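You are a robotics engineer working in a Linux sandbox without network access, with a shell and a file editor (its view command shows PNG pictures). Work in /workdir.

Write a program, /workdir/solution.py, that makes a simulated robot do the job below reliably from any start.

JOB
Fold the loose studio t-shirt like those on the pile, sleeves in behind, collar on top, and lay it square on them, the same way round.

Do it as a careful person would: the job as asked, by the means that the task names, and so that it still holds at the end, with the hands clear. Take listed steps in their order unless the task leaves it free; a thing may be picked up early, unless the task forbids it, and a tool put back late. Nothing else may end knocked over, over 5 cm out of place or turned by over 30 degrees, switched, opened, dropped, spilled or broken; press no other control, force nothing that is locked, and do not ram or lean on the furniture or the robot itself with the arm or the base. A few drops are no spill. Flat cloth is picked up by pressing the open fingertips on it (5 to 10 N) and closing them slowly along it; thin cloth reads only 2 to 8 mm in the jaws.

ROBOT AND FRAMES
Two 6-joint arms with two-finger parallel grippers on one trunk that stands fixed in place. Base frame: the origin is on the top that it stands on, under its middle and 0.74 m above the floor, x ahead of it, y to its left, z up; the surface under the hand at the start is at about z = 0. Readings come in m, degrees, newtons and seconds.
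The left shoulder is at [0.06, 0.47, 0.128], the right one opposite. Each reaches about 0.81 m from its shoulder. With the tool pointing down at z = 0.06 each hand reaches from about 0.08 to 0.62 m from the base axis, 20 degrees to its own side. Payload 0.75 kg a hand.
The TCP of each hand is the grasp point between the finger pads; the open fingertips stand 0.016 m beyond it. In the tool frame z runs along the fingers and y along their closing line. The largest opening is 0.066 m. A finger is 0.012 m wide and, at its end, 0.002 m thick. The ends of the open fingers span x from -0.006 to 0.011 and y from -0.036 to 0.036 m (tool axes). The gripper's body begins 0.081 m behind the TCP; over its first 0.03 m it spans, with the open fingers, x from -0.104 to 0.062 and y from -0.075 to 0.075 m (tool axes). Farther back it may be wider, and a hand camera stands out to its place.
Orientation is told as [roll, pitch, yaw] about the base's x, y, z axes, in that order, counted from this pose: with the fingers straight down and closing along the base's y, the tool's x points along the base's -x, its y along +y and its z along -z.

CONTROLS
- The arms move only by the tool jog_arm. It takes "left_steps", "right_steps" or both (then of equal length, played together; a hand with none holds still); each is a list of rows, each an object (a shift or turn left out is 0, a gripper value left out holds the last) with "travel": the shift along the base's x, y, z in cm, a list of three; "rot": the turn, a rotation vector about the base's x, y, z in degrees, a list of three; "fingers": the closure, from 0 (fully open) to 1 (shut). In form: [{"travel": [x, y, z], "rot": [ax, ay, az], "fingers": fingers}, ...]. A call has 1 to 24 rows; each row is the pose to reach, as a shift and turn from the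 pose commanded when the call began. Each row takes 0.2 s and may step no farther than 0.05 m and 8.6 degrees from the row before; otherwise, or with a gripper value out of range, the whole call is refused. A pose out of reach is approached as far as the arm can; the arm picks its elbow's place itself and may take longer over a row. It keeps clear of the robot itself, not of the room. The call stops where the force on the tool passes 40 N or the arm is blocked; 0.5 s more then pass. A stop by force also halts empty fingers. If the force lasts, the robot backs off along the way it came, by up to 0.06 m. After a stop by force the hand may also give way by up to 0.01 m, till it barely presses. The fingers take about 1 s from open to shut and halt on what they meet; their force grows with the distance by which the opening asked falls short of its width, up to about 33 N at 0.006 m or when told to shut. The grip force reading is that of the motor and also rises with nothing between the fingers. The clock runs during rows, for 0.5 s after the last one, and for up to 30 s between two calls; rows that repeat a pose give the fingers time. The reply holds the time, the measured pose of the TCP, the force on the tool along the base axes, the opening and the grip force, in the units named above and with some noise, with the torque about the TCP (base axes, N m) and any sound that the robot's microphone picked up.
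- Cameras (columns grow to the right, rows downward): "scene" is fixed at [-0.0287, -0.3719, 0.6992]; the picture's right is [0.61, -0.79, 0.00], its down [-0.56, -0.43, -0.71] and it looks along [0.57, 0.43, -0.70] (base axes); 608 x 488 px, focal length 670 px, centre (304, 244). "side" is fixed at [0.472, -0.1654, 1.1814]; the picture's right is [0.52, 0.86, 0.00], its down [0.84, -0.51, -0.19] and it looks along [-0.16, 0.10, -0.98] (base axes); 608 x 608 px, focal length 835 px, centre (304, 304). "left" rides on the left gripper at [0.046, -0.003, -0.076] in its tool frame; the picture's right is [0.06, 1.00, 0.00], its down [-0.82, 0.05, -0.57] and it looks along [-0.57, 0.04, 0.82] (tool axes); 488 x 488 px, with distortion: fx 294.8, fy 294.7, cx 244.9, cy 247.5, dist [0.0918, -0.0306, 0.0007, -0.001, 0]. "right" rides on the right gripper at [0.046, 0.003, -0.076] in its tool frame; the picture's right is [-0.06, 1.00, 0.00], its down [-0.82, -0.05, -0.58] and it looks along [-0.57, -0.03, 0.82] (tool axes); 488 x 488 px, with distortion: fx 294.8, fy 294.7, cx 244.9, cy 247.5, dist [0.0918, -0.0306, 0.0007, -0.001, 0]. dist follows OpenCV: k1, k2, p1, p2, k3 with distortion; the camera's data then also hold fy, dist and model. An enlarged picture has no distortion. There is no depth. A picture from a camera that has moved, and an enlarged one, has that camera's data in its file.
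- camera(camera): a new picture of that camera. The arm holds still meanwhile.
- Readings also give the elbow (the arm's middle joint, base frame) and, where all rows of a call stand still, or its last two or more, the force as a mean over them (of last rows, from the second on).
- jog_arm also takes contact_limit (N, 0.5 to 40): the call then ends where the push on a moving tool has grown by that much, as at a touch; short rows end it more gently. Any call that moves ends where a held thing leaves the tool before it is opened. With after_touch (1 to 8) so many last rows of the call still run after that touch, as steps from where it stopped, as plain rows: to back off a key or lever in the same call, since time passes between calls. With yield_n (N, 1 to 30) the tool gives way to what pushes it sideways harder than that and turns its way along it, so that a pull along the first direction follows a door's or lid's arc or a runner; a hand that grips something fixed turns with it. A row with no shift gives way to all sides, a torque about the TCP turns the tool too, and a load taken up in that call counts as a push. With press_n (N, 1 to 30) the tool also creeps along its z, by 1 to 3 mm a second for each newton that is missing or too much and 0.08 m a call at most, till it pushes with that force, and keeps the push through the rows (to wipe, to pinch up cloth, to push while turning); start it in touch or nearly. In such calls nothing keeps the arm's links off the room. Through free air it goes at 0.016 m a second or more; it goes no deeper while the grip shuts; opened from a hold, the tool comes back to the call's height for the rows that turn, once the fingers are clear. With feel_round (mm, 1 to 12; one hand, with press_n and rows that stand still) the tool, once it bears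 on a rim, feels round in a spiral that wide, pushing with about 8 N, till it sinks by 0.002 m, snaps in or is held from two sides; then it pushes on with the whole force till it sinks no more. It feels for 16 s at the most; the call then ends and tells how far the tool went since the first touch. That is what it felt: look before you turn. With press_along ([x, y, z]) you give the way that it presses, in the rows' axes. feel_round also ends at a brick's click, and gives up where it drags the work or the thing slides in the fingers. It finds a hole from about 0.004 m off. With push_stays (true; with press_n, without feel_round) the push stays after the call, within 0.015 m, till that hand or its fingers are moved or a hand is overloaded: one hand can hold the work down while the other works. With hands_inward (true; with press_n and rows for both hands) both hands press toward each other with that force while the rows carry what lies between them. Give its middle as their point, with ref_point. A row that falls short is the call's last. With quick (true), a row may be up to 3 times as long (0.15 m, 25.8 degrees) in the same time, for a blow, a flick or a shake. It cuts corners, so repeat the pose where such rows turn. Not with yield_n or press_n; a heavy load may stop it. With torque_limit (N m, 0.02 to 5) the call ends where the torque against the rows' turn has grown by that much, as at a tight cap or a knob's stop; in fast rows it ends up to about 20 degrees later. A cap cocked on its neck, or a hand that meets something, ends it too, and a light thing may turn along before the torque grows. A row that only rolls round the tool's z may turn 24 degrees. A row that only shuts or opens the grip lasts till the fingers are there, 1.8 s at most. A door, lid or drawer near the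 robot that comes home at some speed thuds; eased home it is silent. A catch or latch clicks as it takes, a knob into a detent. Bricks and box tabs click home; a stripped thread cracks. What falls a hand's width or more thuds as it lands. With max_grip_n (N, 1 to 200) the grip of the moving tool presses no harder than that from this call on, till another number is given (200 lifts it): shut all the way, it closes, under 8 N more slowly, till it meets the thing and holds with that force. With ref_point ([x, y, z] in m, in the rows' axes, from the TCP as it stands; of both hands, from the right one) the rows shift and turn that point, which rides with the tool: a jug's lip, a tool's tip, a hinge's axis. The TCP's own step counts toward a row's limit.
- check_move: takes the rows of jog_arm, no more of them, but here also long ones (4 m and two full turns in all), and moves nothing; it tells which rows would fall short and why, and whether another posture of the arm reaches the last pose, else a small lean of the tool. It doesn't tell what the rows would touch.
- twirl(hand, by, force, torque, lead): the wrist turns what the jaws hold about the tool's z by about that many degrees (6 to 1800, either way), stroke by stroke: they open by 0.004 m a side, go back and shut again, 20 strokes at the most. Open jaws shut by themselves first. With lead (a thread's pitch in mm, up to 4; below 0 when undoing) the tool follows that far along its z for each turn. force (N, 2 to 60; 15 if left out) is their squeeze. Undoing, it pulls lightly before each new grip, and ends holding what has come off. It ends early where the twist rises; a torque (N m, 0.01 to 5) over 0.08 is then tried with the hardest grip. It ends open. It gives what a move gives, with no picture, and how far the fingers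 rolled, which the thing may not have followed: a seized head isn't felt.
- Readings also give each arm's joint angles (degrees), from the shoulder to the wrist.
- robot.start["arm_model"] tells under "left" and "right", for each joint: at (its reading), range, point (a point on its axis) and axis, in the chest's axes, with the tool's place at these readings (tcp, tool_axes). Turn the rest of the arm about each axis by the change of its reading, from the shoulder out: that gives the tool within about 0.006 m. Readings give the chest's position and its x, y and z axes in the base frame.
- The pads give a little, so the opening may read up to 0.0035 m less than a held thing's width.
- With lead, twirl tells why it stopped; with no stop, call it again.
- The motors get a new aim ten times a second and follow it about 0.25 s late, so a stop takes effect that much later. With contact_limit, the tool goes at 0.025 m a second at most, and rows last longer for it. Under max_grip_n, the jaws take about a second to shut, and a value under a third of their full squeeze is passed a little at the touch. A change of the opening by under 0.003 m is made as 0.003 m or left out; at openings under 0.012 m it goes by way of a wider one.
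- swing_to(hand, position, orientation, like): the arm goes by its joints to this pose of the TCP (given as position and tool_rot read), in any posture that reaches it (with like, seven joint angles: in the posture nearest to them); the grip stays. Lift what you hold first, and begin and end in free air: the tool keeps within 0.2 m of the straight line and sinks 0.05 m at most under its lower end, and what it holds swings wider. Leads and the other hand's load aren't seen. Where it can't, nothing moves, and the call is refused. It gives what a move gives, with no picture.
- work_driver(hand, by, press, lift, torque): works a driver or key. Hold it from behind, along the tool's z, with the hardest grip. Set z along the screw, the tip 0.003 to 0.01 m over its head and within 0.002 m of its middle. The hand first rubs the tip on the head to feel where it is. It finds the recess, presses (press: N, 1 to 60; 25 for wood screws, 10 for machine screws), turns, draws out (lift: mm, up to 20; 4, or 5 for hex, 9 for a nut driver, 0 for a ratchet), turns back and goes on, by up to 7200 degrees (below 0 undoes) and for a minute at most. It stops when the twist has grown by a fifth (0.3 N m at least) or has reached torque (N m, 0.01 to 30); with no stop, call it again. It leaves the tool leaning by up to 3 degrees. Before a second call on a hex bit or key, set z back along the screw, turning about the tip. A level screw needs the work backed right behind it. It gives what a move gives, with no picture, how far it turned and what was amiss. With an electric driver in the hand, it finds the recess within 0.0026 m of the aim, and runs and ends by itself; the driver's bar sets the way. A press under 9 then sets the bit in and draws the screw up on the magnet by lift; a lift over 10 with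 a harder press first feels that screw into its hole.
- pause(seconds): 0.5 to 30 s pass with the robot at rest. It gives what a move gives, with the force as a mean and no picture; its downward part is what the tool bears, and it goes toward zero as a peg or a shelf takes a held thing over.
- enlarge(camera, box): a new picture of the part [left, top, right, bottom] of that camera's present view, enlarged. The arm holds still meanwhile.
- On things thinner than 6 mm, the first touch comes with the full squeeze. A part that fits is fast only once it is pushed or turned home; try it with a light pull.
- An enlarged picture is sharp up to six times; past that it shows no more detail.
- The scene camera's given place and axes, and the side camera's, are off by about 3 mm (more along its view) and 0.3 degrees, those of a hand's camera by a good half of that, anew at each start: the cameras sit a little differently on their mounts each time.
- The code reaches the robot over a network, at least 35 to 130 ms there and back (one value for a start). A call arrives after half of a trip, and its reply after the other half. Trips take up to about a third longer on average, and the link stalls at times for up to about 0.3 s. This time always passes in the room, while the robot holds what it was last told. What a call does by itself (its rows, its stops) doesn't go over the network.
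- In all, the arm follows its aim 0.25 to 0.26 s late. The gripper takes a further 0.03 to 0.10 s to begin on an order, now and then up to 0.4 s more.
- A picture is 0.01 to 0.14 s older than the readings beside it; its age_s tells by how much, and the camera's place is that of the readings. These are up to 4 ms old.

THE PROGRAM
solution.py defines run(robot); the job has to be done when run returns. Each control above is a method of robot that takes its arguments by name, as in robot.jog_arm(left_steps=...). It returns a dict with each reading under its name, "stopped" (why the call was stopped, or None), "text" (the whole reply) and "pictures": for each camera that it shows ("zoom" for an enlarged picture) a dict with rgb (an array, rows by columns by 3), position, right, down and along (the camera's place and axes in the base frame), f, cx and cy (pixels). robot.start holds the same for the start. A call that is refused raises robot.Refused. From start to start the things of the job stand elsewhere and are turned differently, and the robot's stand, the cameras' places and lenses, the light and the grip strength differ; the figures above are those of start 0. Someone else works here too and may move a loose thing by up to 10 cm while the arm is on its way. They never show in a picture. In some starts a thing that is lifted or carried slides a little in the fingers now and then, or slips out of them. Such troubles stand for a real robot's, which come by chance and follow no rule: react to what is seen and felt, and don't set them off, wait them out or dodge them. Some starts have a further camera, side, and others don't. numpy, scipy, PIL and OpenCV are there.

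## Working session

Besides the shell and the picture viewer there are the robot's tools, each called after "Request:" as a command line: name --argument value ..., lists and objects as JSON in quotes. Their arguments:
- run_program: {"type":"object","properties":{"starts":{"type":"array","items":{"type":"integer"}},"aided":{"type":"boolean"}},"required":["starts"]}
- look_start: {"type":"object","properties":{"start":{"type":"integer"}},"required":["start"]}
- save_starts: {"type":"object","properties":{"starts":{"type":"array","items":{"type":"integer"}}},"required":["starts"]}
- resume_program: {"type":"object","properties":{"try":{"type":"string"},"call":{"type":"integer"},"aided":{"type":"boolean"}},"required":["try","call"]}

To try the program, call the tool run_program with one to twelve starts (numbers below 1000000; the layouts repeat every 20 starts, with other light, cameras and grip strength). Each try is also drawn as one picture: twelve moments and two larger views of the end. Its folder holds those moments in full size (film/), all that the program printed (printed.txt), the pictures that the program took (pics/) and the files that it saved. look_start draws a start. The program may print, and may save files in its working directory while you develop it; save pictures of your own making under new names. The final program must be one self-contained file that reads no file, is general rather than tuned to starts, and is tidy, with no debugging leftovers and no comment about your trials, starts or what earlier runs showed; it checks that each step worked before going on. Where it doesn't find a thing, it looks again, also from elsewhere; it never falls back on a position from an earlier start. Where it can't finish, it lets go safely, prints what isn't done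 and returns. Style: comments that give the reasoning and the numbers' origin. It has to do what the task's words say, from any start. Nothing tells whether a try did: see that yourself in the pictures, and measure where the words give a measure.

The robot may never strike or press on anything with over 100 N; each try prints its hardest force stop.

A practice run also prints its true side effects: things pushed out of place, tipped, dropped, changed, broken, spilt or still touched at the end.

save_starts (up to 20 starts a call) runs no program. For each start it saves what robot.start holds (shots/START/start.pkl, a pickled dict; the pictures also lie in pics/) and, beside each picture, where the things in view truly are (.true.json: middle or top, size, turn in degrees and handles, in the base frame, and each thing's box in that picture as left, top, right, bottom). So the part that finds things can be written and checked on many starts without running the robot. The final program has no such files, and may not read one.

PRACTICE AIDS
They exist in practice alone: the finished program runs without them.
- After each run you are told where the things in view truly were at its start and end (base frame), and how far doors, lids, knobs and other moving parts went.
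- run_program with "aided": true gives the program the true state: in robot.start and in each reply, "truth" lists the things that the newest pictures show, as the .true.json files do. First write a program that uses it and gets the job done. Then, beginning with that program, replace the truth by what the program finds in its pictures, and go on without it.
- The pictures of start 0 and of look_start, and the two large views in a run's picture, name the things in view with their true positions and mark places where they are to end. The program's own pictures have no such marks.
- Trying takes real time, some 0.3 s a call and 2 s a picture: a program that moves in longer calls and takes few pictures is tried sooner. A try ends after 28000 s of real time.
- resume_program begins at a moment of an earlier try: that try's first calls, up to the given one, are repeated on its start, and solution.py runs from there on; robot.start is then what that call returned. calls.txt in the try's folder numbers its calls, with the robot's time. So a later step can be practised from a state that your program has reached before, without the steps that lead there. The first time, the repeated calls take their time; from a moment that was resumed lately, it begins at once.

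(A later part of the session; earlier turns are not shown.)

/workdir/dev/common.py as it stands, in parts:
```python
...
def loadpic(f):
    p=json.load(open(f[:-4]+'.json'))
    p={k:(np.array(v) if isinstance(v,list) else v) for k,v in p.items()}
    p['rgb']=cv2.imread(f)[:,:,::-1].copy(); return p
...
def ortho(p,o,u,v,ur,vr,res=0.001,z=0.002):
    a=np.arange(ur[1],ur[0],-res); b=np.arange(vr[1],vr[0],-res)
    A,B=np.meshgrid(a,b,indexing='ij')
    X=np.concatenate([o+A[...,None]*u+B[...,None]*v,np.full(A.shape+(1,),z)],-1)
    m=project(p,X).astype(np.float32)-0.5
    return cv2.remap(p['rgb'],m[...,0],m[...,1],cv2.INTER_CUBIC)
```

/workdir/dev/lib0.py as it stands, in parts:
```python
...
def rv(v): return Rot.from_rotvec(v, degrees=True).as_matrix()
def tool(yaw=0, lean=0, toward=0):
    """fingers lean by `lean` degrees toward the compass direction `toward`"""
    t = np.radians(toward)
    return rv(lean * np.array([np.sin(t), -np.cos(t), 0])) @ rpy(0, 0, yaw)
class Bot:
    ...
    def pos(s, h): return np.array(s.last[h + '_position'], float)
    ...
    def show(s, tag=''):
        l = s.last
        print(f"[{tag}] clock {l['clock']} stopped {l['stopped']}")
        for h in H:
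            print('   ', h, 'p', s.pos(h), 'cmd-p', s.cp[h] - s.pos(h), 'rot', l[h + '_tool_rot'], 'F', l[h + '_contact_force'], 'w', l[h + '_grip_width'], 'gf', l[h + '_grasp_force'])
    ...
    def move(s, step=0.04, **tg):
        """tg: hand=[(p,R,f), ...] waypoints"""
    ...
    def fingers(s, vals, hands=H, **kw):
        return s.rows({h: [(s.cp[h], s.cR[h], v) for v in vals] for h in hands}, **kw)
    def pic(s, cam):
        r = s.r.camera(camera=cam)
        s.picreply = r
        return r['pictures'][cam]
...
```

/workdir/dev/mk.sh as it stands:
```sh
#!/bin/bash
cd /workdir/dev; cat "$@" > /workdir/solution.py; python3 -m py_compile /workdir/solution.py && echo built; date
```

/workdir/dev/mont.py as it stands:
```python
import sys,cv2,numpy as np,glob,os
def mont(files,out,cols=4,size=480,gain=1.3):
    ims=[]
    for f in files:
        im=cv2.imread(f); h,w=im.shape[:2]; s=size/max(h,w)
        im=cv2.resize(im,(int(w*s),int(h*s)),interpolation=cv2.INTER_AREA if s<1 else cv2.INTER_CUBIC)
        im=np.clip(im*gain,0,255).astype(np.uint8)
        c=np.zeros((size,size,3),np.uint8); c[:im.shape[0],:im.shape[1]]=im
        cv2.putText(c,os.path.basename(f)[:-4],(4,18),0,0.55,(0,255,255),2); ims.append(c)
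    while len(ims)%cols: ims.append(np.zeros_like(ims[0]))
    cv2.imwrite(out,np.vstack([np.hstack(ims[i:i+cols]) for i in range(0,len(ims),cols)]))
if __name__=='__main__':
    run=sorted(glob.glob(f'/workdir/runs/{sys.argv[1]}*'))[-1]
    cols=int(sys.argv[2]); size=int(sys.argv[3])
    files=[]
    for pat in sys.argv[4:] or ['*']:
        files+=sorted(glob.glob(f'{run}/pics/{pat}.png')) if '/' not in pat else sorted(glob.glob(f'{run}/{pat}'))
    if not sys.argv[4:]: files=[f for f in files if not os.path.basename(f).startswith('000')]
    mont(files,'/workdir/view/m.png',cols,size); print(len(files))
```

View /workdir/view/m.png

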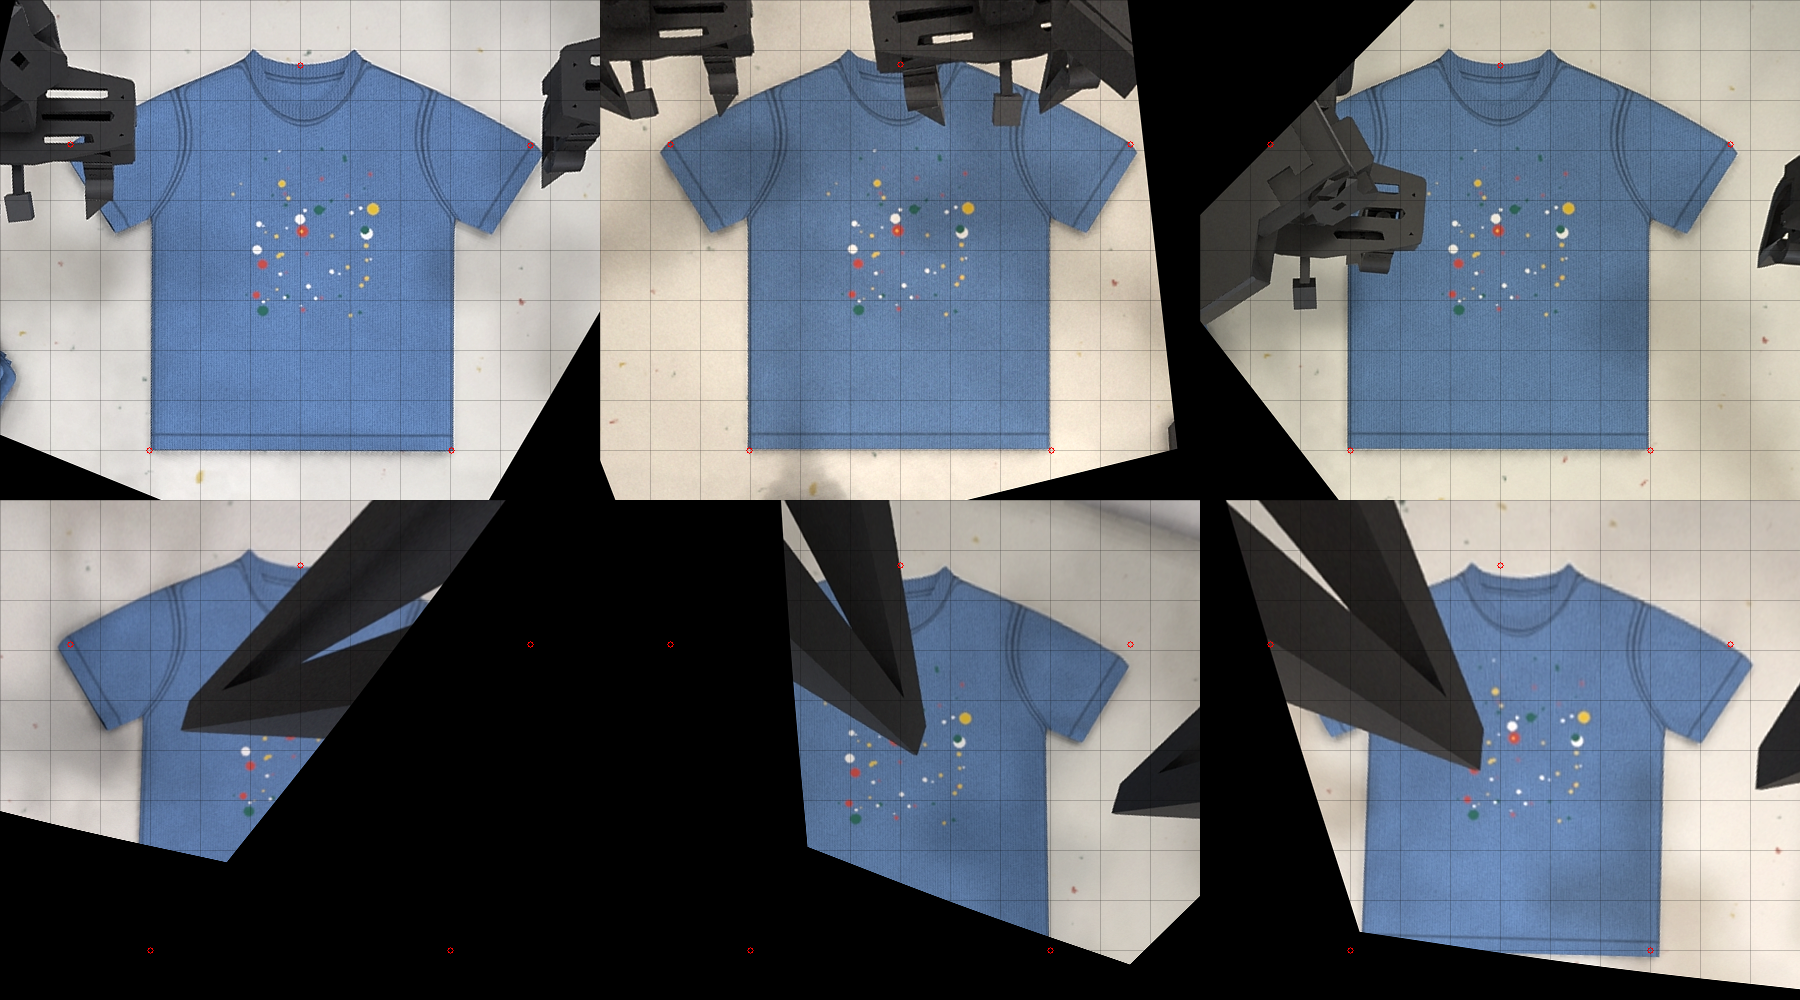

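```bash
cd /workdir/dev && cat > lib1.py <<'E'
SH = {'left': np.array([0.06, 0.47, 0.128]), 'right': np.array([0.06, -0.47, 0.128])}
L1, L2, L3 = 0.3058, 0.300, 0.1997
def unit(v): return v / np.linalg.norm(v)
def margin(h, p, R):
    """>0 if comfortably reachable (m)"""
    W = p - L3 * R[:, 2] - SH[h]
    d = np.linalg.norm(W); r = np.hypot(*W[:2])
    if d > L1 + L2 - 1e-4: return 0.58 - d
    if d < 0.1: return d - 0.2
    el = np.arctan2(W[2], r)
    a1 = el + np.arccos((L1**2 + d*d - L2**2) / (2*L1*d))
    e = np.r_[np.cos(a1) * W[:2] / r, np.sin(a1)] * L1
    f = unit(W - e)
    pitch = np.degrees(np.arccos(np.clip(f @ R[:, 2], -1, 1)))
    return min(0.58 - d, (115 - pitch) * 0.003, (np.degrees(a1) - 13) * 0.005, r - 0.12)
def ease(h, p, R):
    """lean the tool away from its shoulder as little as reach needs"""
    d = p - SH[h]; ax = unit(np.array([d[1], -d[0], 0]))
    best = None
    for a in range(0, 91, 2):
        Q = rv(a * ax) @ R; m = margin(h, p, Q)
        if m >= 0: return Q
        if best is None or m > best[0]: best = (m, Q)
    print('no reach', h, p, best[0]); return best[1]
def pinch_pose(h, xy, yaw, z=0.002, leans=range(-44, 45, 4), dys=range(-60, 61, 5), prefer=0):
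    best = None
    for dy in dys:
        for lean in leans:
            R = tool(yaw + dy, lean, yaw + dy)
            p = np.r_[xy, z] - 0.016 * R[:, 2]
            m = min(margin(h, p, R), margin(h, p + [0, 0, 0.03], R))
            c = abs(dy) * 2 + abs(lean - prefer) + max(0, -m) * 1e4
            if best is None or c < best[0]: best = (c, p, R, dy, lean, m)
    print('pinch', h, xy, 'dyaw %d lean %d margin %.3f' % best[3:])
    return best[1], best[2]
def closure(w): return float(np.clip(1 - w / 0.066, 0, 1))
def notes(b): return [l for l in b.last['text'].split('\n') if not l.startswith(('left_','right_','chest','clock','left joints','right joints'))]
def settle(b, tg, n=1, z=True):
    for _ in range(n):
        mv = {}
        for h, p in tg.items():
            e = p - b.pos(h)
            if not z: e[2] = 0
            mv[h] = (b.cp[h] + e, None, None)
        b.move(**mv)
def pinch(b, G, w=0.05, force=7, nrows=6):
    """G: hand -> (p,R) at contact"""
    f = closure(w); up = np.array([0, 0, 1.])
    b.move(**{h: [(p + 0.06 * up, ease(h, p + 0.06 * up, R), f), (p + 0.018 * up, R, f)] for h, (p, R) in G.items()}); b.show('near'); print(notes(b))
    settle(b, {h: p + 0.012 * up for h, (p, R) in G.items()}); b.show('settled')
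    for h in G: b.pic(h)
    b.fingers([f] * 6, hands=list(G), press_n=force, press_along=[0, 0, -1]); b.show('press'); print(notes(b))
    ok = b.fingers(list(np.linspace(f, 1, nrows + 1)[1:]) + [1], hands=list(G), press_n=force, press_along=[0, 0, -1]); print(notes(b))
    if not ok: b.fingers([1, 1], hands=list(G))
    b.show('closed')
def shirt_truth(rep):
    return [t for t in rep['truth'] if 'own_corners' in t][0]
def pile_truth(rep):
    return sorted([t for t in rep['truth'] if 'size' in t], key=lambda t: t['centre'][2])
def dirs(deg):
    t = np.radians(deg); return np.array([np.cos(t), np.sin(t), 0]), np.array([-np.sin(t), np.cos(t), 0])
UP = np.array([0, 0, 1.])
E
cat > e3.py <<'E'
def run(robot):
    b = Bot(robot)
    T = shirt_truth(robot.start)
    c = np.array(T['own_corners']); c[:, 2] = 0
    o = (c[0] + c[1]) / 2; v = unit(c[0] - c[1] + c[3] - c[2]); yaw = np.degrees(np.arctan2(-v[0], v[1])); u, v = dirs(yaw)
    UA = {'left': 0.014, 'right': 0.362}
    G = {h: pinch_pose(h, (o + UA[h] * u + 0.09 * v)[:2], yaw) for h in H}
    pinch(b, G, 0.05)
    for h in H: b.pic(h)
    C = np.array([0.32, -0.09, 0]); th = -20
    def at(C, th, lat, z, f=None, roll=0, stretch=0.004):
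        u, v = dirs(th); out = {}
        for h in H:
            p = C + (UA[h] - 0.195 + stretch * (1 if h == 'right' else -1)) * u + lat * v + z * UP
            R = rv(roll * u) @ rv([0, 0, th - yaw]) @ G[h][1]
            p = p - 0.016 * (R[:, 2] + UP) * 0
            out[h] = (p, ease(h, p, R), f)
        return out
    def go(L, step=0.03):
        b.move(step=step, **{h: [w[h] for w in L] for h in H}); print(notes(b))
    C0 = o + 0.195 * u
    go([at(C0 + (C - C0) * k, yaw + (th - yaw) * k, 0.09 - 0.04 * k, z) for k, z in [(0, 0.06), (0.3, 0.15), (0.6, 0.23), (0.85, 0.3), (1, 0.35)]], 0.04); b.show('hang')
    b.pic('scene'); b.pic('side')
    go([at(C, th, 0.02, 0.31), at(C, th, -0.04, 0.25), at(C, th, -0.09, 0.19)]); b.show('first')
    b.pic('scene'); b.pic('side')
    go([at(C, th, -0.045, 0.155), at(C, th, 0.0, 0.11)]); b.show('mid')
    b.pic('scene'); b.pic('side')
    go([at(C, th, 0.045, 0.065), at(C, th, 0.08, 0.03)]); b.show('down')
    b.pic('scene'); b.pic('side')
    for h in H: b.pic(h)
    b.fingers([closure(0.025)] * 3); b.show('open')
    go([at(C, th, 0.09, 0.06), at(C, th, 0.09, 0.12)]); b.show('up')
    for h in H: b.pic(h)
    b.move(left=([0.3, 0.25, 0.25], tool(0), 0), right=([0.3, -0.35, 0.25], tool(0), 0))
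    b.pic('scene'); b.pic('side')
    print(shirt_truth(b.picreply))
E
./mk.sh lib0.py lib1.py e3.py
```

```text
built
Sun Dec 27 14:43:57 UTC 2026
```

Request:
run_program --starts '[9,2]' --aided true

```text
start 9: the program ran to its end; ended at 24 s after 29 calls; force stops 0; side effects: none; picture: runs/004_start9/film.png
truly, at the start (base frame, m): blue studio t-shirt middle [0.426, -0.149, 0.002], its own corners (two of the hem, then the upper outer ends) [[0.196, -0.039, 0.002], [0.252, -0.335, 0.002], [0.568, -0.357, 0.003], [0.482, 0.096, 0.003]], the middle of its top edge [0.603, -0.116, 0.002], 100% lying open; folded blue t-shirt middle [0.37, 0.262, 0.03], turned -85.0 degrees; folded blue t-shirt middle [0.377, 0.257, 0.01], turned -87.0 degrees
truly, at the end (base frame, m): blue studio t-shirt middle [0.351, -0.091, 0.008], its own corners (two of the hem, then the upper outer ends) [[0.176, 0.004, 0.002], [0.153, -0.045, 0.002], [0.436, -0.094, 0.001], [0.427, -0.167, 0.007]], the middle of its top edge [0.517, -0.156, 0.002], 50% lying open; folded blue t-shirt middle [0.37, 0.262, 0.03], turned -85.0 degrees; folded blue t-shirt middle [0.377, 0.257, 0.01], turned -87.0 degrees
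[ 0.5563 -0.03    0.0241] cmd-p [ 0.0027 -0.0005  0.0051] rot [0.9, -33.0, 10.8] F [-2.2, -1.3, 7.2] w 0.0499 gf 0.0
[]
[]
[closed] clock 8.9 stopped None
    left p [ 0.217  -0.0968  0.021 ] cmd-p [-0.0019 -0.0016  0.0011] rot [-0.8, -29.5, 0.4] F [0.3, -2.8, 9.6] w 0.0028 gf 21.2
    right p [ 0.5579 -0.029   0.0237] cmd-p [ 0.0011 -0.0015  0.0055] rot [0.8, -33.5, 11.1] F [1.1, 3.9, 12.7] w 0.0037 gf 21.1
[]
[hang] clock 12.1 stopped None
    left p [0.1658 0.0143 0.3315] cmd-p [-0.0025  0.006   0.0185] rot [1.4, -27.4, -30.8] F [1.7, 0.8, -3.2] w 0.0028 gf 20.7
    right p [ 0.5005 -0.0945  0.3142] cmd-p [-0.0027 -0.007   0.0358] rot [27.5, -41.8, -36.2] F [0.0, 1.7, -1.1] w 0.0036 gf 21.1
[]
[first] clock 14.3 stopped None
    left p [ 0.1165 -0.1052  0.1836] cmd-p [-0.0011 -0.0061  0.0064] rot [-1.5, -29.0, -29.6] F [0.5, 6.2, -1.8] w 0.0028 gf 21.8
    right p [ 0.4482 -0.2296  0.1659] cmd-p [ 0.0017 -0.0035  0.0241] rot [-1.6, -31.2, -18.5] F [1.8, 3.4, 0.4] w 0.0036 gf 21.2
[]
[mid] clock 16.0 stopped None
    left p [ 0.1449 -0.0254  0.0912] cmd-p [ 0.0013 -0.0013  0.0188] rot [1.7, -27.3, -31.2] F [0.5, -5.9, -1.0] w 0.0028 gf 20.5
    right p [ 0.4761 -0.1533  0.093 ] cmd-p [0.0046 0.0048 0.017 ] rot [-0.7, -31.8, -19.4] F [-3.9, -2.8, -0.1] w 0.0036 gf 20.5
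[]
[down] clock 17.7 stopped None
    left p [0.1737 0.0511 0.0224] cmd-p [-0.0002 -0.0027  0.0076] rot [0.7, -27.9, -30.9] F [0.9, -4.5, 1.4] w 0.0028 gf 20.4
    right p [ 0.5057 -0.0765  0.0232] cmd-p [0.0023 0.0032 0.0068] rot [0.6, -32.9, -19.8] F [-5.4, -5.1, 8.2] w 0.0036 gf 20.7
[open] clock 20.1 stopped None
    left p [0.1729 0.0527 0.0207] cmd-p [ 0.0006 -0.0043  0.0093] rot [0.5, -27.6, -30.7] F [-0.1, -3.9, -0.5] w 0.0247 gf 0.1
    right p [ 0.5062 -0.0756  0.0237] cmd-p [0.0018 0.0023 0.0063] rot [0.7, -33.0, -19.9] F [-0.4, -1.0, 1.2] w 0.0246 gf 0.1
[]
[up] clock 21.4 stopped None
    left p [0.1752 0.0629 0.1014] cmd-p [ 0.0017 -0.0051  0.0186] rot [1.1, -27.0, -31.2] F [-0.2, 0.6, -1.9] w 0.0247 gf 0.1
    right p [ 0.5087 -0.0675  0.0781] cmd-p [0.0028 0.0036 0.0419] rot [0.9, -33.3, -20.4] F [0.0, -0.6, -1.9] w 0.0246 gf 0.0
{'name': 'blue studio t-shirt', 'centre': [0.351, -0.091, 0.008], 'corners': [[0.19, 0.048, 0.014], [0.133, -0.109, 0.003], [0.518, -0.206, 0.006], [0.532, -0.074, 0.011]], 'top_z': 0.023, 'own_corners': [[0.176, 0.004, 0.002], [0.153, -0.045, 0.002], [0.436, -0.094, 0.001], [0.427, -0.167, 0.007]], 'lies_open': 0.5, 'neck': [0.517, -0.156, 0.002]}

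start 2: the program ran to its end; ended at 29 s after 29 calls; force stops 0; side effects: none; picture: runs/004_start2/film.png
truly, at the start (base frame, m): blue studio t-shirt middle [0.302, -0.11, 0.002], its own corners (two of the hem, then the upper outer ends) [[0.106, 0.053, 0.002], [0.088, -0.248, 0.002], [0.388, -0.346, 0.003], [0.417, 0.113, 0.003]], the middle of its top edge [0.482, -0.121, 0.002], 100% lying open; folded blue t-shirt middle [0.308, 0.332, 0.03], turned -111.0 degrees; folded blue t-shirt middle [0.307, 0.323, 0.01], turned -113.0 degrees
truly, at the end (base frame, m): blue studio t-shirt middle [0.331, -0.072, 0.007], its own corners (two of the hem, then the upper outer ends) [[0.158, 0.036, 0.002], [0.126, -0.037, 0.001], [0.419, -0.052, 0.001], [0.409, -0.139, 0.005]], the middle of its top edge [0.495, -0.138, 0.002], 53% lying open; folded blue t-shirt middle [0.308, 0.332, 0.03], turned -111.0 degrees; folded blue t-shirt middle [0.307, 0.323, 0.01], turned -113.0 degrees; measuring jug middle [0.488, -0.72, 0.243], turned -90.0 degrees
ght p [ 0.4605 -0.026   0.0197] cmd-p [ 0.0032 -0.0033  0.0056] rot [1.0, -16.8, -3.5] F [0.3, 2.5, 12.5] w 0.0498 gf 0.0
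[]
[]
[closed] clock 13.5 stopped None
    left p [ 0.1173 -0.0095  0.0208] cmd-p [ 0.0006 -0.0015 -0.0005] rot [-1.3, -0.9, -3.5] F [-0.6, 0.0, 7.8] w 0.004 gf 21.6
    right p [ 0.4603 -0.0265  0.0197] cmd-p [ 0.0034 -0.0028  0.0056] rot [0.8, -16.7, -3.4] F [-0.3, 1.1, 8.8] w 0.0035 gf 19.0
[]
[hang] clock 16.8 stopped None
    left p [0.1668 0.0138 0.3309] cmd-p [-0.0035  0.0065  0.0191] rot [-14.1, -9.3, -18.3] F [3.2, -6.3, 3.6] w 0.004 gf 21.1
    right p [ 0.496  -0.0907  0.3164] cmd-p [ 0.0018 -0.0108  0.0336] rot [31.2, -29.6, -31.5] F [1.3, 3.8, 1.1] w 0.0035 gf 32.0
[]
[first] clock 19.3 stopped None
    left p [ 0.1196 -0.1066  0.183 ] cmd-p [-0.0042 -0.0047  0.007 ] rot [-15.8, -8.0, -18.7] F [1.5, 6.4, -1.1] w 0.004 gf 21.7
    right p [ 0.445  -0.2273  0.1655] cmd-p [ 0.0049 -0.0058  0.0245] rot [-1.4, -15.0, -19.2] F [2.9, 2.8, 1.1] w 0.0035 gf 31.6
[]
[mid] clock 21.1 stopped None
    left p [ 0.147  -0.0242  0.0888] cmd-p [-0.0008 -0.0025  0.0212] rot [1.4, 0.3, -19.8] F [2.5, -6.4, -0.5] w 0.004 gf 21.8
    right p [ 0.4725 -0.1485  0.0963] cmd-p [0.0082 0.     0.0137] rot [-0.4, -15.5, -19.6] F [-3.9, -2.6, -0.2] w 0.0035 gf 32.2
[]
[down] clock 22.8 stopped None
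    left p [0.1727 0.051  0.0228] cmd-p [ 0.0008 -0.0026  0.0072] rot [0.3, -0.1, -20.0] F [3.0, -5.1, 2.1] w 0.004 gf 21.4
    right p [ 0.5006 -0.0723  0.0216] cmd-p [ 0.0074 -0.001   0.0084] rot [1.7, -17.0, -20.0] F [-6.4, -4.2, 3.6] w 0.0035 gf 32.1
[open] clock 24.6 stopped None
    left p [0.1727 0.053  0.0225] cmd-p [ 0.0008 -0.0046  0.0075] rot [0.2, -0.1, -19.9] F [2.3, -2.5, 2.6] w 0.025 gf 0.0
    right p [ 0.5021 -0.0711  0.0211] cmd-p [ 0.0059 -0.0022  0.0089] rot [2.2, -17.3, -20.2] F [-0.9, -0.2, 1.6] w 0.0253 gf 0.0
[]
[up] clock 25.9 stopped None
    left p [0.1746 0.0609 0.0982] cmd-p [ 0.0023 -0.0031  0.0218] rot [1.0, 0.6, -19.9] F [0.2, -1.0, -2.2] w 0.025 gf 0.1
    right p [ 0.5057 -0.0636  0.078 ] cmd-p [ 0.0058 -0.0003  0.042 ] rot [6.8, -19.6, -22.0] F [0.4, 0.2, -1.1] w 0.0255 gf 0.0
{'name': 'blue studio t-shirt', 'centre': [0.331, -0.072, 0.007], 'corners': [[0.175, 0.074, 0.006], [0.11, -0.092, 0.002], [0.475, -0.201, 0.009], [0.512, -0.056, 0.008]], 'top_z': 0.023, 'own_corners': [[0.158, 0.036, 0.002], [0.126, -0.037, 0.001], [0.419, -0.052, 0.001], [0.409, -0.139, 0.005]], 'lies_open': 0.53, 'neck': [0.495, -0.138, 0.002]}
```

```bash
cd /workdir; ls runs
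```

```text
002_start4
003_start4
004_start2
004_start9
```

```bash
cd /workdir; python3 dev/mont.py 004_start2 5 400 '00[1-9]*' '0[1-9]*'; cp view/m.png view/m2.png;  python3 dev/mont.py 004_start9 5 400 '00[1-9]*' '0[1-9]*'; ls -la --time-style=full-iso runs/004*/printed.txt
```

```text
18
18
-rw-r--r-- 1 agent agent 3345 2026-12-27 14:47:44.951648029 +0000 runs/004_start2/printed.txt
-rw-r--r-- 1 agent agent 3349 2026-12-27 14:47:07.599649707 +0000 runs/004_start9/printed.txt
```

View /workdir/view/m2.png

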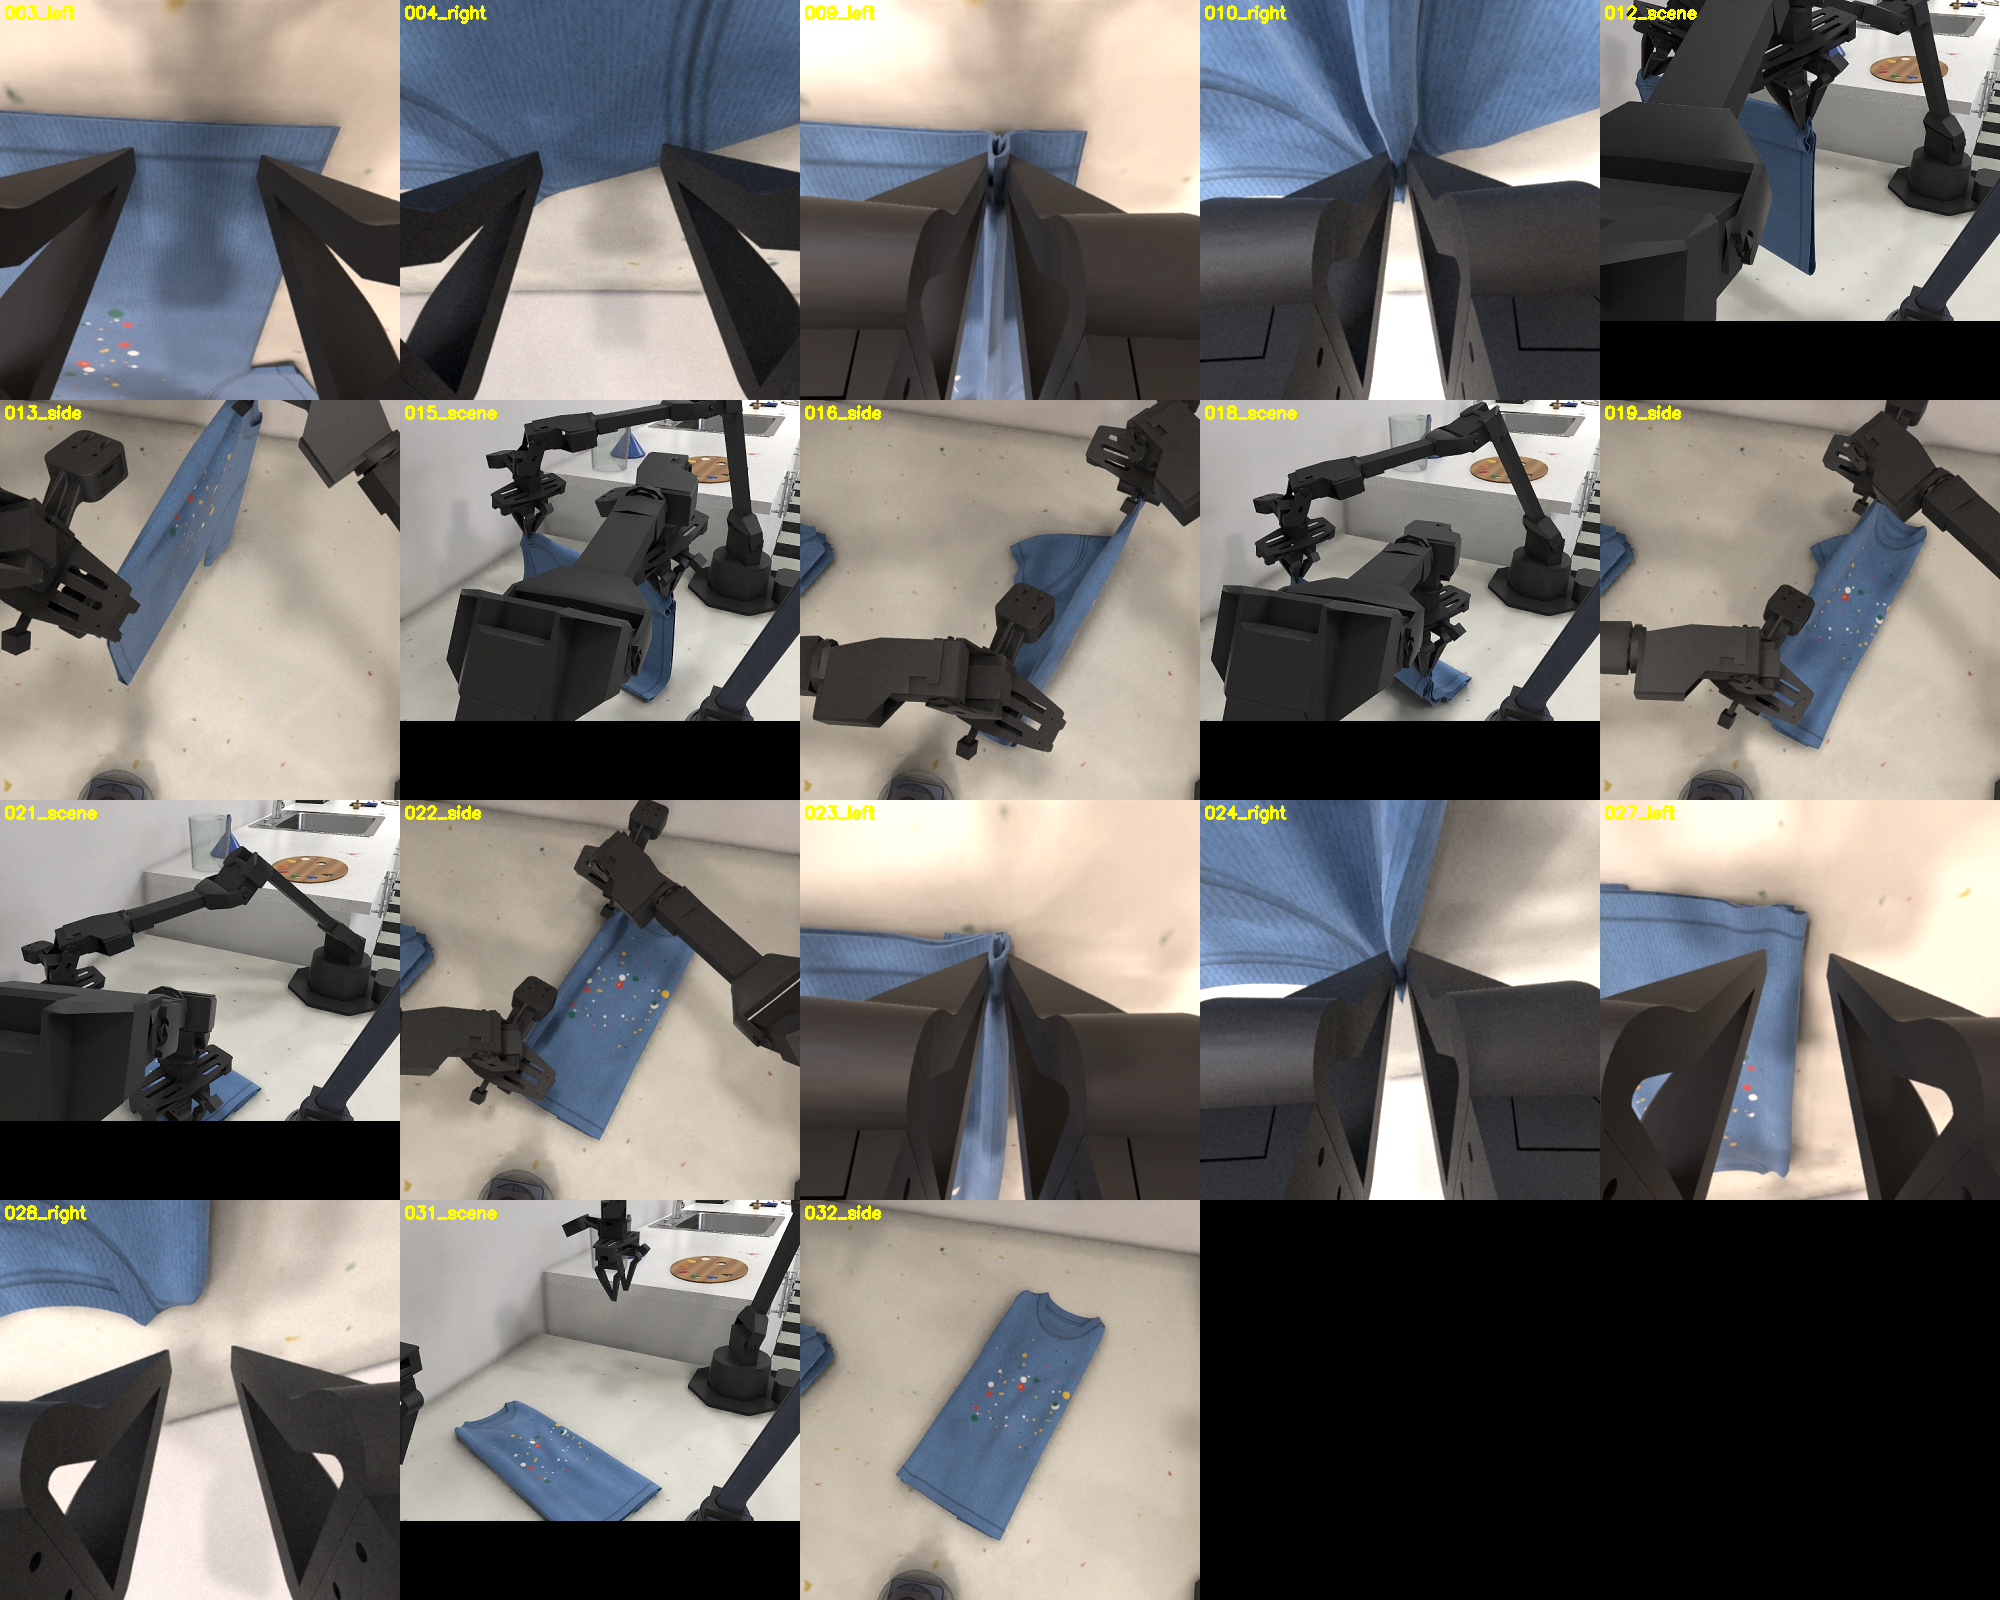

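```bash
cd /workdir/dev; cat > top.py <<'E'
# usage: top.py cx cy yawdeg half z files...
from common import *
import sys
def topview(f,cx,cy,yaw,half,z,res=0.001):
    p=loadpic(f); t=np.radians(yaw); u=np.array([np.cos(t),np.sin(t)]); v=np.array([-u[1],u[0]])
    im=ortho(p,np.array([cx,cy]),u,v,(-half,half),(-half,half),res,z)[:,:,::-1]
    im=np.clip(im*1.3,0,255).astype(np.uint8); n=int(round(2*half/res)); im=im[:n,:n].copy()
    for k in np.arange(-0.3,0.31,0.05):
        q=int(round((half-k)/res))
        if 0<=q<n: im[:,q]=im[:,q]*0.8; im[q]=im[q]*0.8
    cv2.putText(im,f.split('/')[-3][4:]+' '+os.path.basename(f)[:-4],(4,16),0,0.5,(0,0,255),1)
    return im
if __name__=='__main__':
    a=[float(x) for x in sys.argv[1:6]]
    cv2.imwrite('/workdir/view/m.png',np.hstack([topview(f,*a) for f in sys.argv[6:]]))
E
python3 top.py 0.32 -0.09 -20 0.25 0.008 ../runs/004_start2/pics/032_side.png ../runs/004_start9/pics/032_side.png ../runs/004_start9/pics/031_scene.png; head -30 ../runs/004_start2/printed.txt | cut -c1-200; cat ../runs/004_start2/calls.txt | tr '\n' ';'
```

```text
pinch left [ 0.1165 -0.0085] dyaw 0 lean 0 margin 0.083
pinch right [ 0.4639 -0.03  ] dyaw 0 lean 16 margin 0.007
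[near] clock 2.8 stopped None
    left p [ 0.1152 -0.0061  0.0457] cmd-p [ 0.0013 -0.0024 -0.0097] rot [-0.9, -0.6, -3.5] F [0.6, -0.9, 0.9] w 0.05 gf 0.1
    right p [ 0.4552 -0.0302  0.0395] cmd-p [ 0.0043  0.0005 -0.0041] rot [0.2, -16.3, -3.5] F [0.4, 1.3, 0.9] w 0.05 gf 0.0
[]
[settled] clock 3.6 stopped None
    left p [ 0.116  -0.0085  0.0298] cmd-p [ 0.0019 -0.0025 -0.0095] rot [-0.9, -0.6, -3.5] F [0.4, -0.7, 1.7] w 0.05 gf 0.0
    right p [ 0.4565 -0.03    0.025 ] cmd-p [0.0072 0.0007 0.0003] rot [-0.4, -15.9, -3.3] F [-4.3, -4.8, 0.4] w 0.05 gf 0.0
[press] clock 5.5 stopped None
    left p [ 0.1163 -0.0104  0.0207] cmd-p [ 0.0016 -0.0006 -0.0004] rot [-1.6, -0.7, -3.5] F [-0.6, 1.5, 14.4] w 0.0503 gf 0.4
    right p [ 0.4605 -0.026   0.0197] cmd-p [ 0.0032 -0.0033  0.0056] rot [1.0, -16.8, -3.5] F [0.3, 2.5, 12.5] w 0.0498 gf 0.0
[]
[]
[closed] clock 13.5 stopped None
    left p [ 0.1173 -0.0095  0.0208] cmd-p [ 0.0006 -0.0015 -0.0005] rot [-1.3, -0.9, -3.5] F [-0.6, 0.0, 7.8] w 0.004 gf 21.6
    right p [ 0.4603 -0.0265  0.0197] cmd-p [ 0.0034 -0.0028  0.0056] rot [0.8, -16.7, -3.4] F [-0.3, 1.1, 8.8] w 0.0035 gf 19.0
[]
[hang] clock 16.8 stopped None
    left p [0.1668 0.0138 0.3309] cmd-p [-0.0035  0.0065  0.0191] rot [-14.1, -9.3, -18.3] F [3.2, -6.3, 3.6] w 0.004 gf 21.1
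    right p [ 0.496  -0.0907  0.3164] cmd-p [ 0.0018 -0.0108  0.0336] rot [31.2, -29.6, -31.5] F [1.3, 3.8, 1.1] w 0.0035 gf 32.0
[]
[first] clock 19.3 stopped None
    left p [ 0.1196 -0.1066  0.183 ] cmd-p [-0.0042 -0.0047  0.007 ] rot [-15.8, -8.0, -18.7] F [1.5, 6.4, -1.1] w 0.004 gf 21.7
    right p [ 0.445  -0.2273  0.1655] cmd-p [ 0.0049 -0.0058  0.0245] rot [-1.4, -15.0, -19.2] F [2.9, 2.8, 1.1] w 0.0035 gf 31.6
[]
[mid] clock 21.1 stopped None
    left p [ 0.147  -0.0242  0.0888] cmd-p [-0.0008 -0.0025  0.0212] rot [1.4, 0.3, -19.8] F [2.5, -6.4, -0.5] w 0.004 gf 21.8
    right p [ 0.4725 -0.1485  0.0963] cmd-p [0.0082 0.     0.0137] rot [-0.4, -15.5, -19.6] F [-3.9, -2.6, -0.2] w 0.0035 gf 32.2
[]
1 2.8 s jog_arm;2 3.6 s jog_arm;3 3.6 s camera;4 3.7 s camera;5 5.5 s jog_arm;6 13.5 s jog_arm;7 13.6 s camera;8 13.7 s camera;9 16.8 s jog_arm;10 16.8 s camera;11 16.9 s camera;12 19.3 s jog_arm;13 19.4 s camera;14 19.5 s camera;15 21.1 s jog_arm;16 21.1 s camera;17 21.2 s camera;18 22.8 s jog_arm;19 22.9 s camera;20 23.0 s camera;21 23.1 s camera;22 23.2 s camera;23 24.6 s jog_arm;24 25.9 s jog_arm;25 26.0 s camera;26 26.1 s camera;27 28.7 s jog_arm;28 28.7 s camera;29 28.8 s camera;
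```

View /workdir/view/m.png

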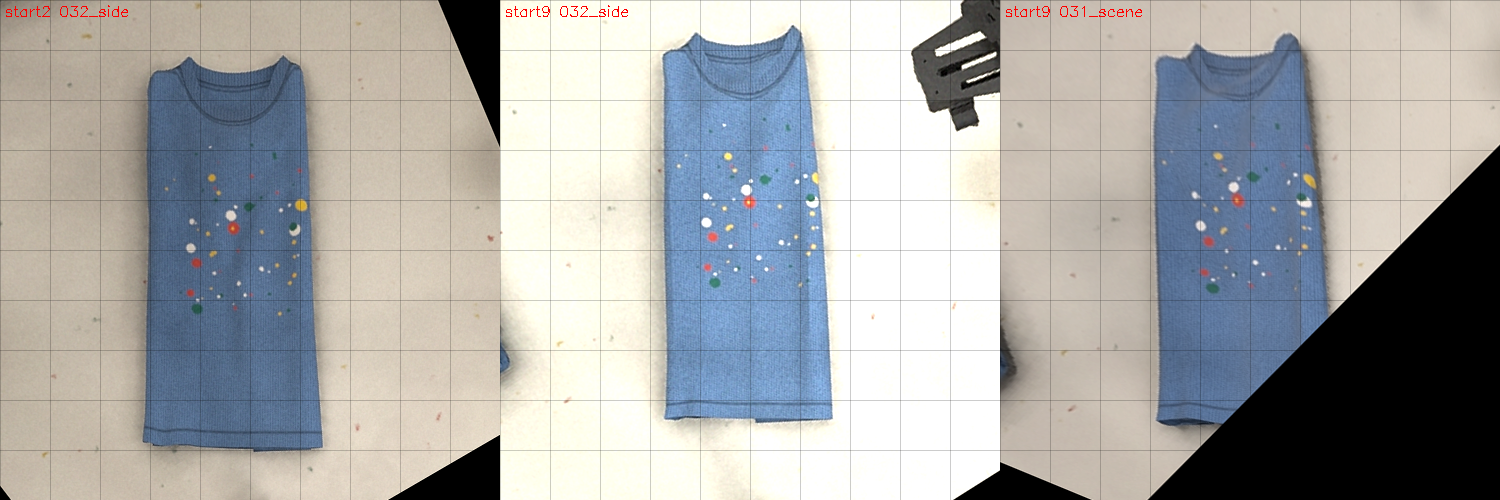

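```bash
cd /workdir/dev && cat > e4.py <<'E'
def run(robot):
    b = Bot(robot)
    th = -20; u, v = dirs(th)
    C = np.array([0.32, -0.09, 0]) + 0.02 * v - 0.009 * u
    S = {'left': 1, 'right': -1}; half = 0.068
    G = {}
    for h in H:
        R = tool(th - 90 * S[h], 40, th - 90 * S[h])
        G[h] = (C + S[h] * half * v + 0.006 * UP - 0.016 * R[:, 2], R)
        print(h, margin(h, *G[h]))
    pinch(b, G, 0.055)
    for h in H: b.pic(h)
    def at(C, th2, lon, z, f=None):
        u, v = dirs(th2); out = {}
        for h in H:
            R = rv([0, 0, th2 - th]) @ G[h][1]
            p = C + lon * u + S[h] * (half + 0.003) * v + z * UP - 0.016 * (R[:, 2] + UP)
            out[h] = (p, ease(h, p, R), f)
        return out
    def go(L, step=0.03):
        b.move(step=step, **{h: [w[h] for w in L] for h in H}); print(notes(b))
    def sync():
        pass
    go([at(C, th, 0, 0.1)]); b.show('lift'); b.pic('scene'); b.pic('side')
    D = np.array([0.33, 0.04, 0]); th2 = -21
    go([at(C, th, 0, 0.25), at(D, th2, 0.11, 0.26)], 0.035); b.show('hang')
    b.pic('scene'); b.pic('side')
    go([at(D, th2, 0.10, 0.22), at(D, th2, 0.05, 0.18), at(D, th2, 0.0, 0.13)]); b.show('mid')
    b.pic('scene'); b.pic('side')
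    go([at(D, th2, -0.05, 0.08), at(D, th2, -0.09, 0.04)]); b.show('down')
    b.pic('scene'); b.pic('side')
    b.fingers([closure(0.03)] * 3); b.show('open')
    b.move(**{h: [(b.cp[h] - 0.04 * b.cR[h][:, 2] + 0.02 * UP, None, None), (b.cp[h] - 0.1 * b.cR[h][:, 2] + 0.06 * UP, None, None)] for h in H})
    for h in H: b.pic(h)
    b.move(left=([0.25, 0.3, 0.25], tool(-60), 0), right=([0.3, -0.35, 0.25], tool(0), 0))
    b.pic('scene'); b.pic('side')
    print(shirt_truth(b.picreply))
E
./mk.sh lib0.py lib1.py e4.py
```

```text
built
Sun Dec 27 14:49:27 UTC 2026
```

Request:
resume_program --try "004_start2" --call 29 --aided true

```text
start 2: the program ran to its end; ended at 58 s after 27 calls; force stops 0; side effects: none; picture: runs/005_start2/film.png
truly, at the start (base frame, m): blue studio t-shirt middle [0.302, -0.11, 0.002], its own corners (two of the hem, then the upper outer ends) [[0.106, 0.053, 0.002], [0.088, -0.248, 0.002], [0.388, -0.346, 0.003], [0.417, 0.113, 0.003]], the middle of its top edge [0.482, -0.121, 0.002], 100% lying open; folded blue t-shirt middle [0.308, 0.332, 0.03], turned -111.0 degrees; folded blue t-shirt middle [0.307, 0.323, 0.01], turned -113.0 degrees
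truly, at the end (base frame, m): blue studio t-shirt middle [0.303, 0.049, 0.012], its own corners (two of the hem, then the upper outer ends) [[0.405, 0.133, 0.006], [0.352, -0.036, 0.004], [0.345, 0.052, 0.005], [0.377, 0.041, 0.002]], the middle of its top edge [0.398, 0.006, 0.002], 33% lying open; folded blue t-shirt middle [0.308, 0.332, 0.03], turned -111.0 degrees; folded blue t-shirt middle [0.307, 0.323, 0.01], turned -113.0 degrees; measuring jug middle [0.488, -0.72, 0.243], turned -90.0 degrees
 w 0.055 gf 0.0
    right p [ 0.2907 -0.1446  0.0264] cmd-p [ 0.0059  0.005  -0.0039] rot [0.6, -40.1, 69.9] F [-2.1, -1.1, 1.2] w 0.0555 gf 0.0
[press] clock 35.6 stopped None
    left p [0.3446 0.0025 0.0234] cmd-p [ 0.0001 -0.0016 -0.007 ] rot [-1.0, -42.1, -110.6] F [0.3, 1.4, 8.5] w 0.0548 gf 0.0
    right p [ 0.2938 -0.1415  0.022 ] cmd-p [0.0028 0.0019 0.0005] rot [0.8, -41.1, 69.1] F [-2.8, -3.0, 9.9] w 0.0555 gf 0.1
[]
[]
[closed] clock 43.4 stopped None
    left p [0.3453 0.0019 0.0227] cmd-p [-0.0006 -0.001  -0.0063] rot [-1.3, -42.5, -109.7] F [0.4, -0.4, 7.9] w 0.0043 gf 32.3
    right p [ 0.2935 -0.1405  0.0216] cmd-p [0.0031 0.0009 0.0009] rot [0.6, -41.1, 69.7] F [1.4, 1.3, 7.3] w 0.0083 gf 3.3
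[]
[lift] clock 45.2 stopped None
    left p [0.34   0.014  0.0749] cmd-p [ 0.0062 -0.0057  0.0214] rot [-5.0, -40.4, -108.2] F [-0.7, -1.5, -2.7] w 0.004 gf 31.9
    right p [ 0.2839 -0.1503  0.0825] cmd-p [0.0067 0.0058 0.0138] rot [1.4, -38.8, 69.2] F [0.8, 2.0, -2.2] w 0.0053 gf 29.7
[]
[hang] clock 47.8 stopped None
    left p [0.4593 0.0782 0.2549] cmd-p [ 0.0025 -0.0017  0.0014] rot [4.3, -43.6, -114.7] F [-6.5, 2.5, -2.7] w 0.004 gf 31.4
    right p [ 0.3946 -0.0766  0.2461] cmd-p [0.009  0.0013 0.0102] rot [0.8, -40.2, 68.8] F [-1.8, -0.8, -2.0] w 0.0053 gf 29.3
[]
[mid] clock 50.1 stopped None
    left p [0.3597 0.1189 0.1147] cmd-p [-0.0006 -0.003   0.0116] rot [-5.0, -41.1, -108.9] F [2.2, -2.8, -0.4] w 0.004 gf 31.7
    right p [ 0.2976 -0.0391  0.1232] cmd-p [0.0033 0.0032 0.0031] rot [0.6, -40.4, 68.7] F [0.8, 1.8, 1.2] w 0.0053 gf 30.0
[]
[down] clock 51.9 stopped None
    left p [0.2723 0.1502 0.0306] cmd-p [ 0.0028 -0.0021  0.0057] rot [-4.3, -41.3, -109.3] F [2.7, -2.8, -1.6] w 0.004 gf 31.9
    right p [ 0.2143 -0.0068  0.0331] cmd-p [0.0025 0.0032 0.0032] rot [0.9, -40.5, 67.8] F [-0.5, 0.3, 2.1] w 0.0053 gf 29.4
[open] clock 53.6 stopped None
    left p [0.2716 0.1506 0.0301] cmd-p [ 0.0035 -0.0025  0.0062] rot [-4.3, -41.2, -109.3] F [2.6, -1.5, -1.2] w 0.03 gf 0.0
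    right p [ 0.2122 -0.0079  0.031 ] cmd-p [0.0046 0.0043 0.0053] rot [0.6, -40.4, 68.9] F [-0.6, 0.4, 0.6] w 0.0302 gf 0.1
{'name': 'blue studio t-shirt', 'centre': [0.303, 0.049, 0.012], 'corners': [[0.249, 0.151, 0.01], [0.194, -0.009, 0.02], [0.354, -0.079, 0.007], [0.418, 0.129, 0.019]], 'top_z': 0.037, 'own_corners': [[0.405, 0.133, 0.006], [0.352, -0.036, 0.004], [0.345, 0.052, 0.005], [0.377, 0.041, 0.002]], 'lies_open': 0.33, 'neck': [0.398, 0.006, 0.002]}
```

```bash
cd /workdir; python3 dev/mont.py 005_start2 5 400 '00[1-9]*' '0[1-9]*'; ls runs/005_start2/pics/*.png | xargs -n1 basename | tr '\n' ' '
```

```text
17
034_side.png 038_left.png 039_right.png 043_left.png 044_right.png 046_scene.png 047_side.png 049_scene.png 050_side.png 052_scene.png 053_side.png 055_scene.png 056_side.png 059_left.png 060_right.png 063_scene.png 064_side.png 
```

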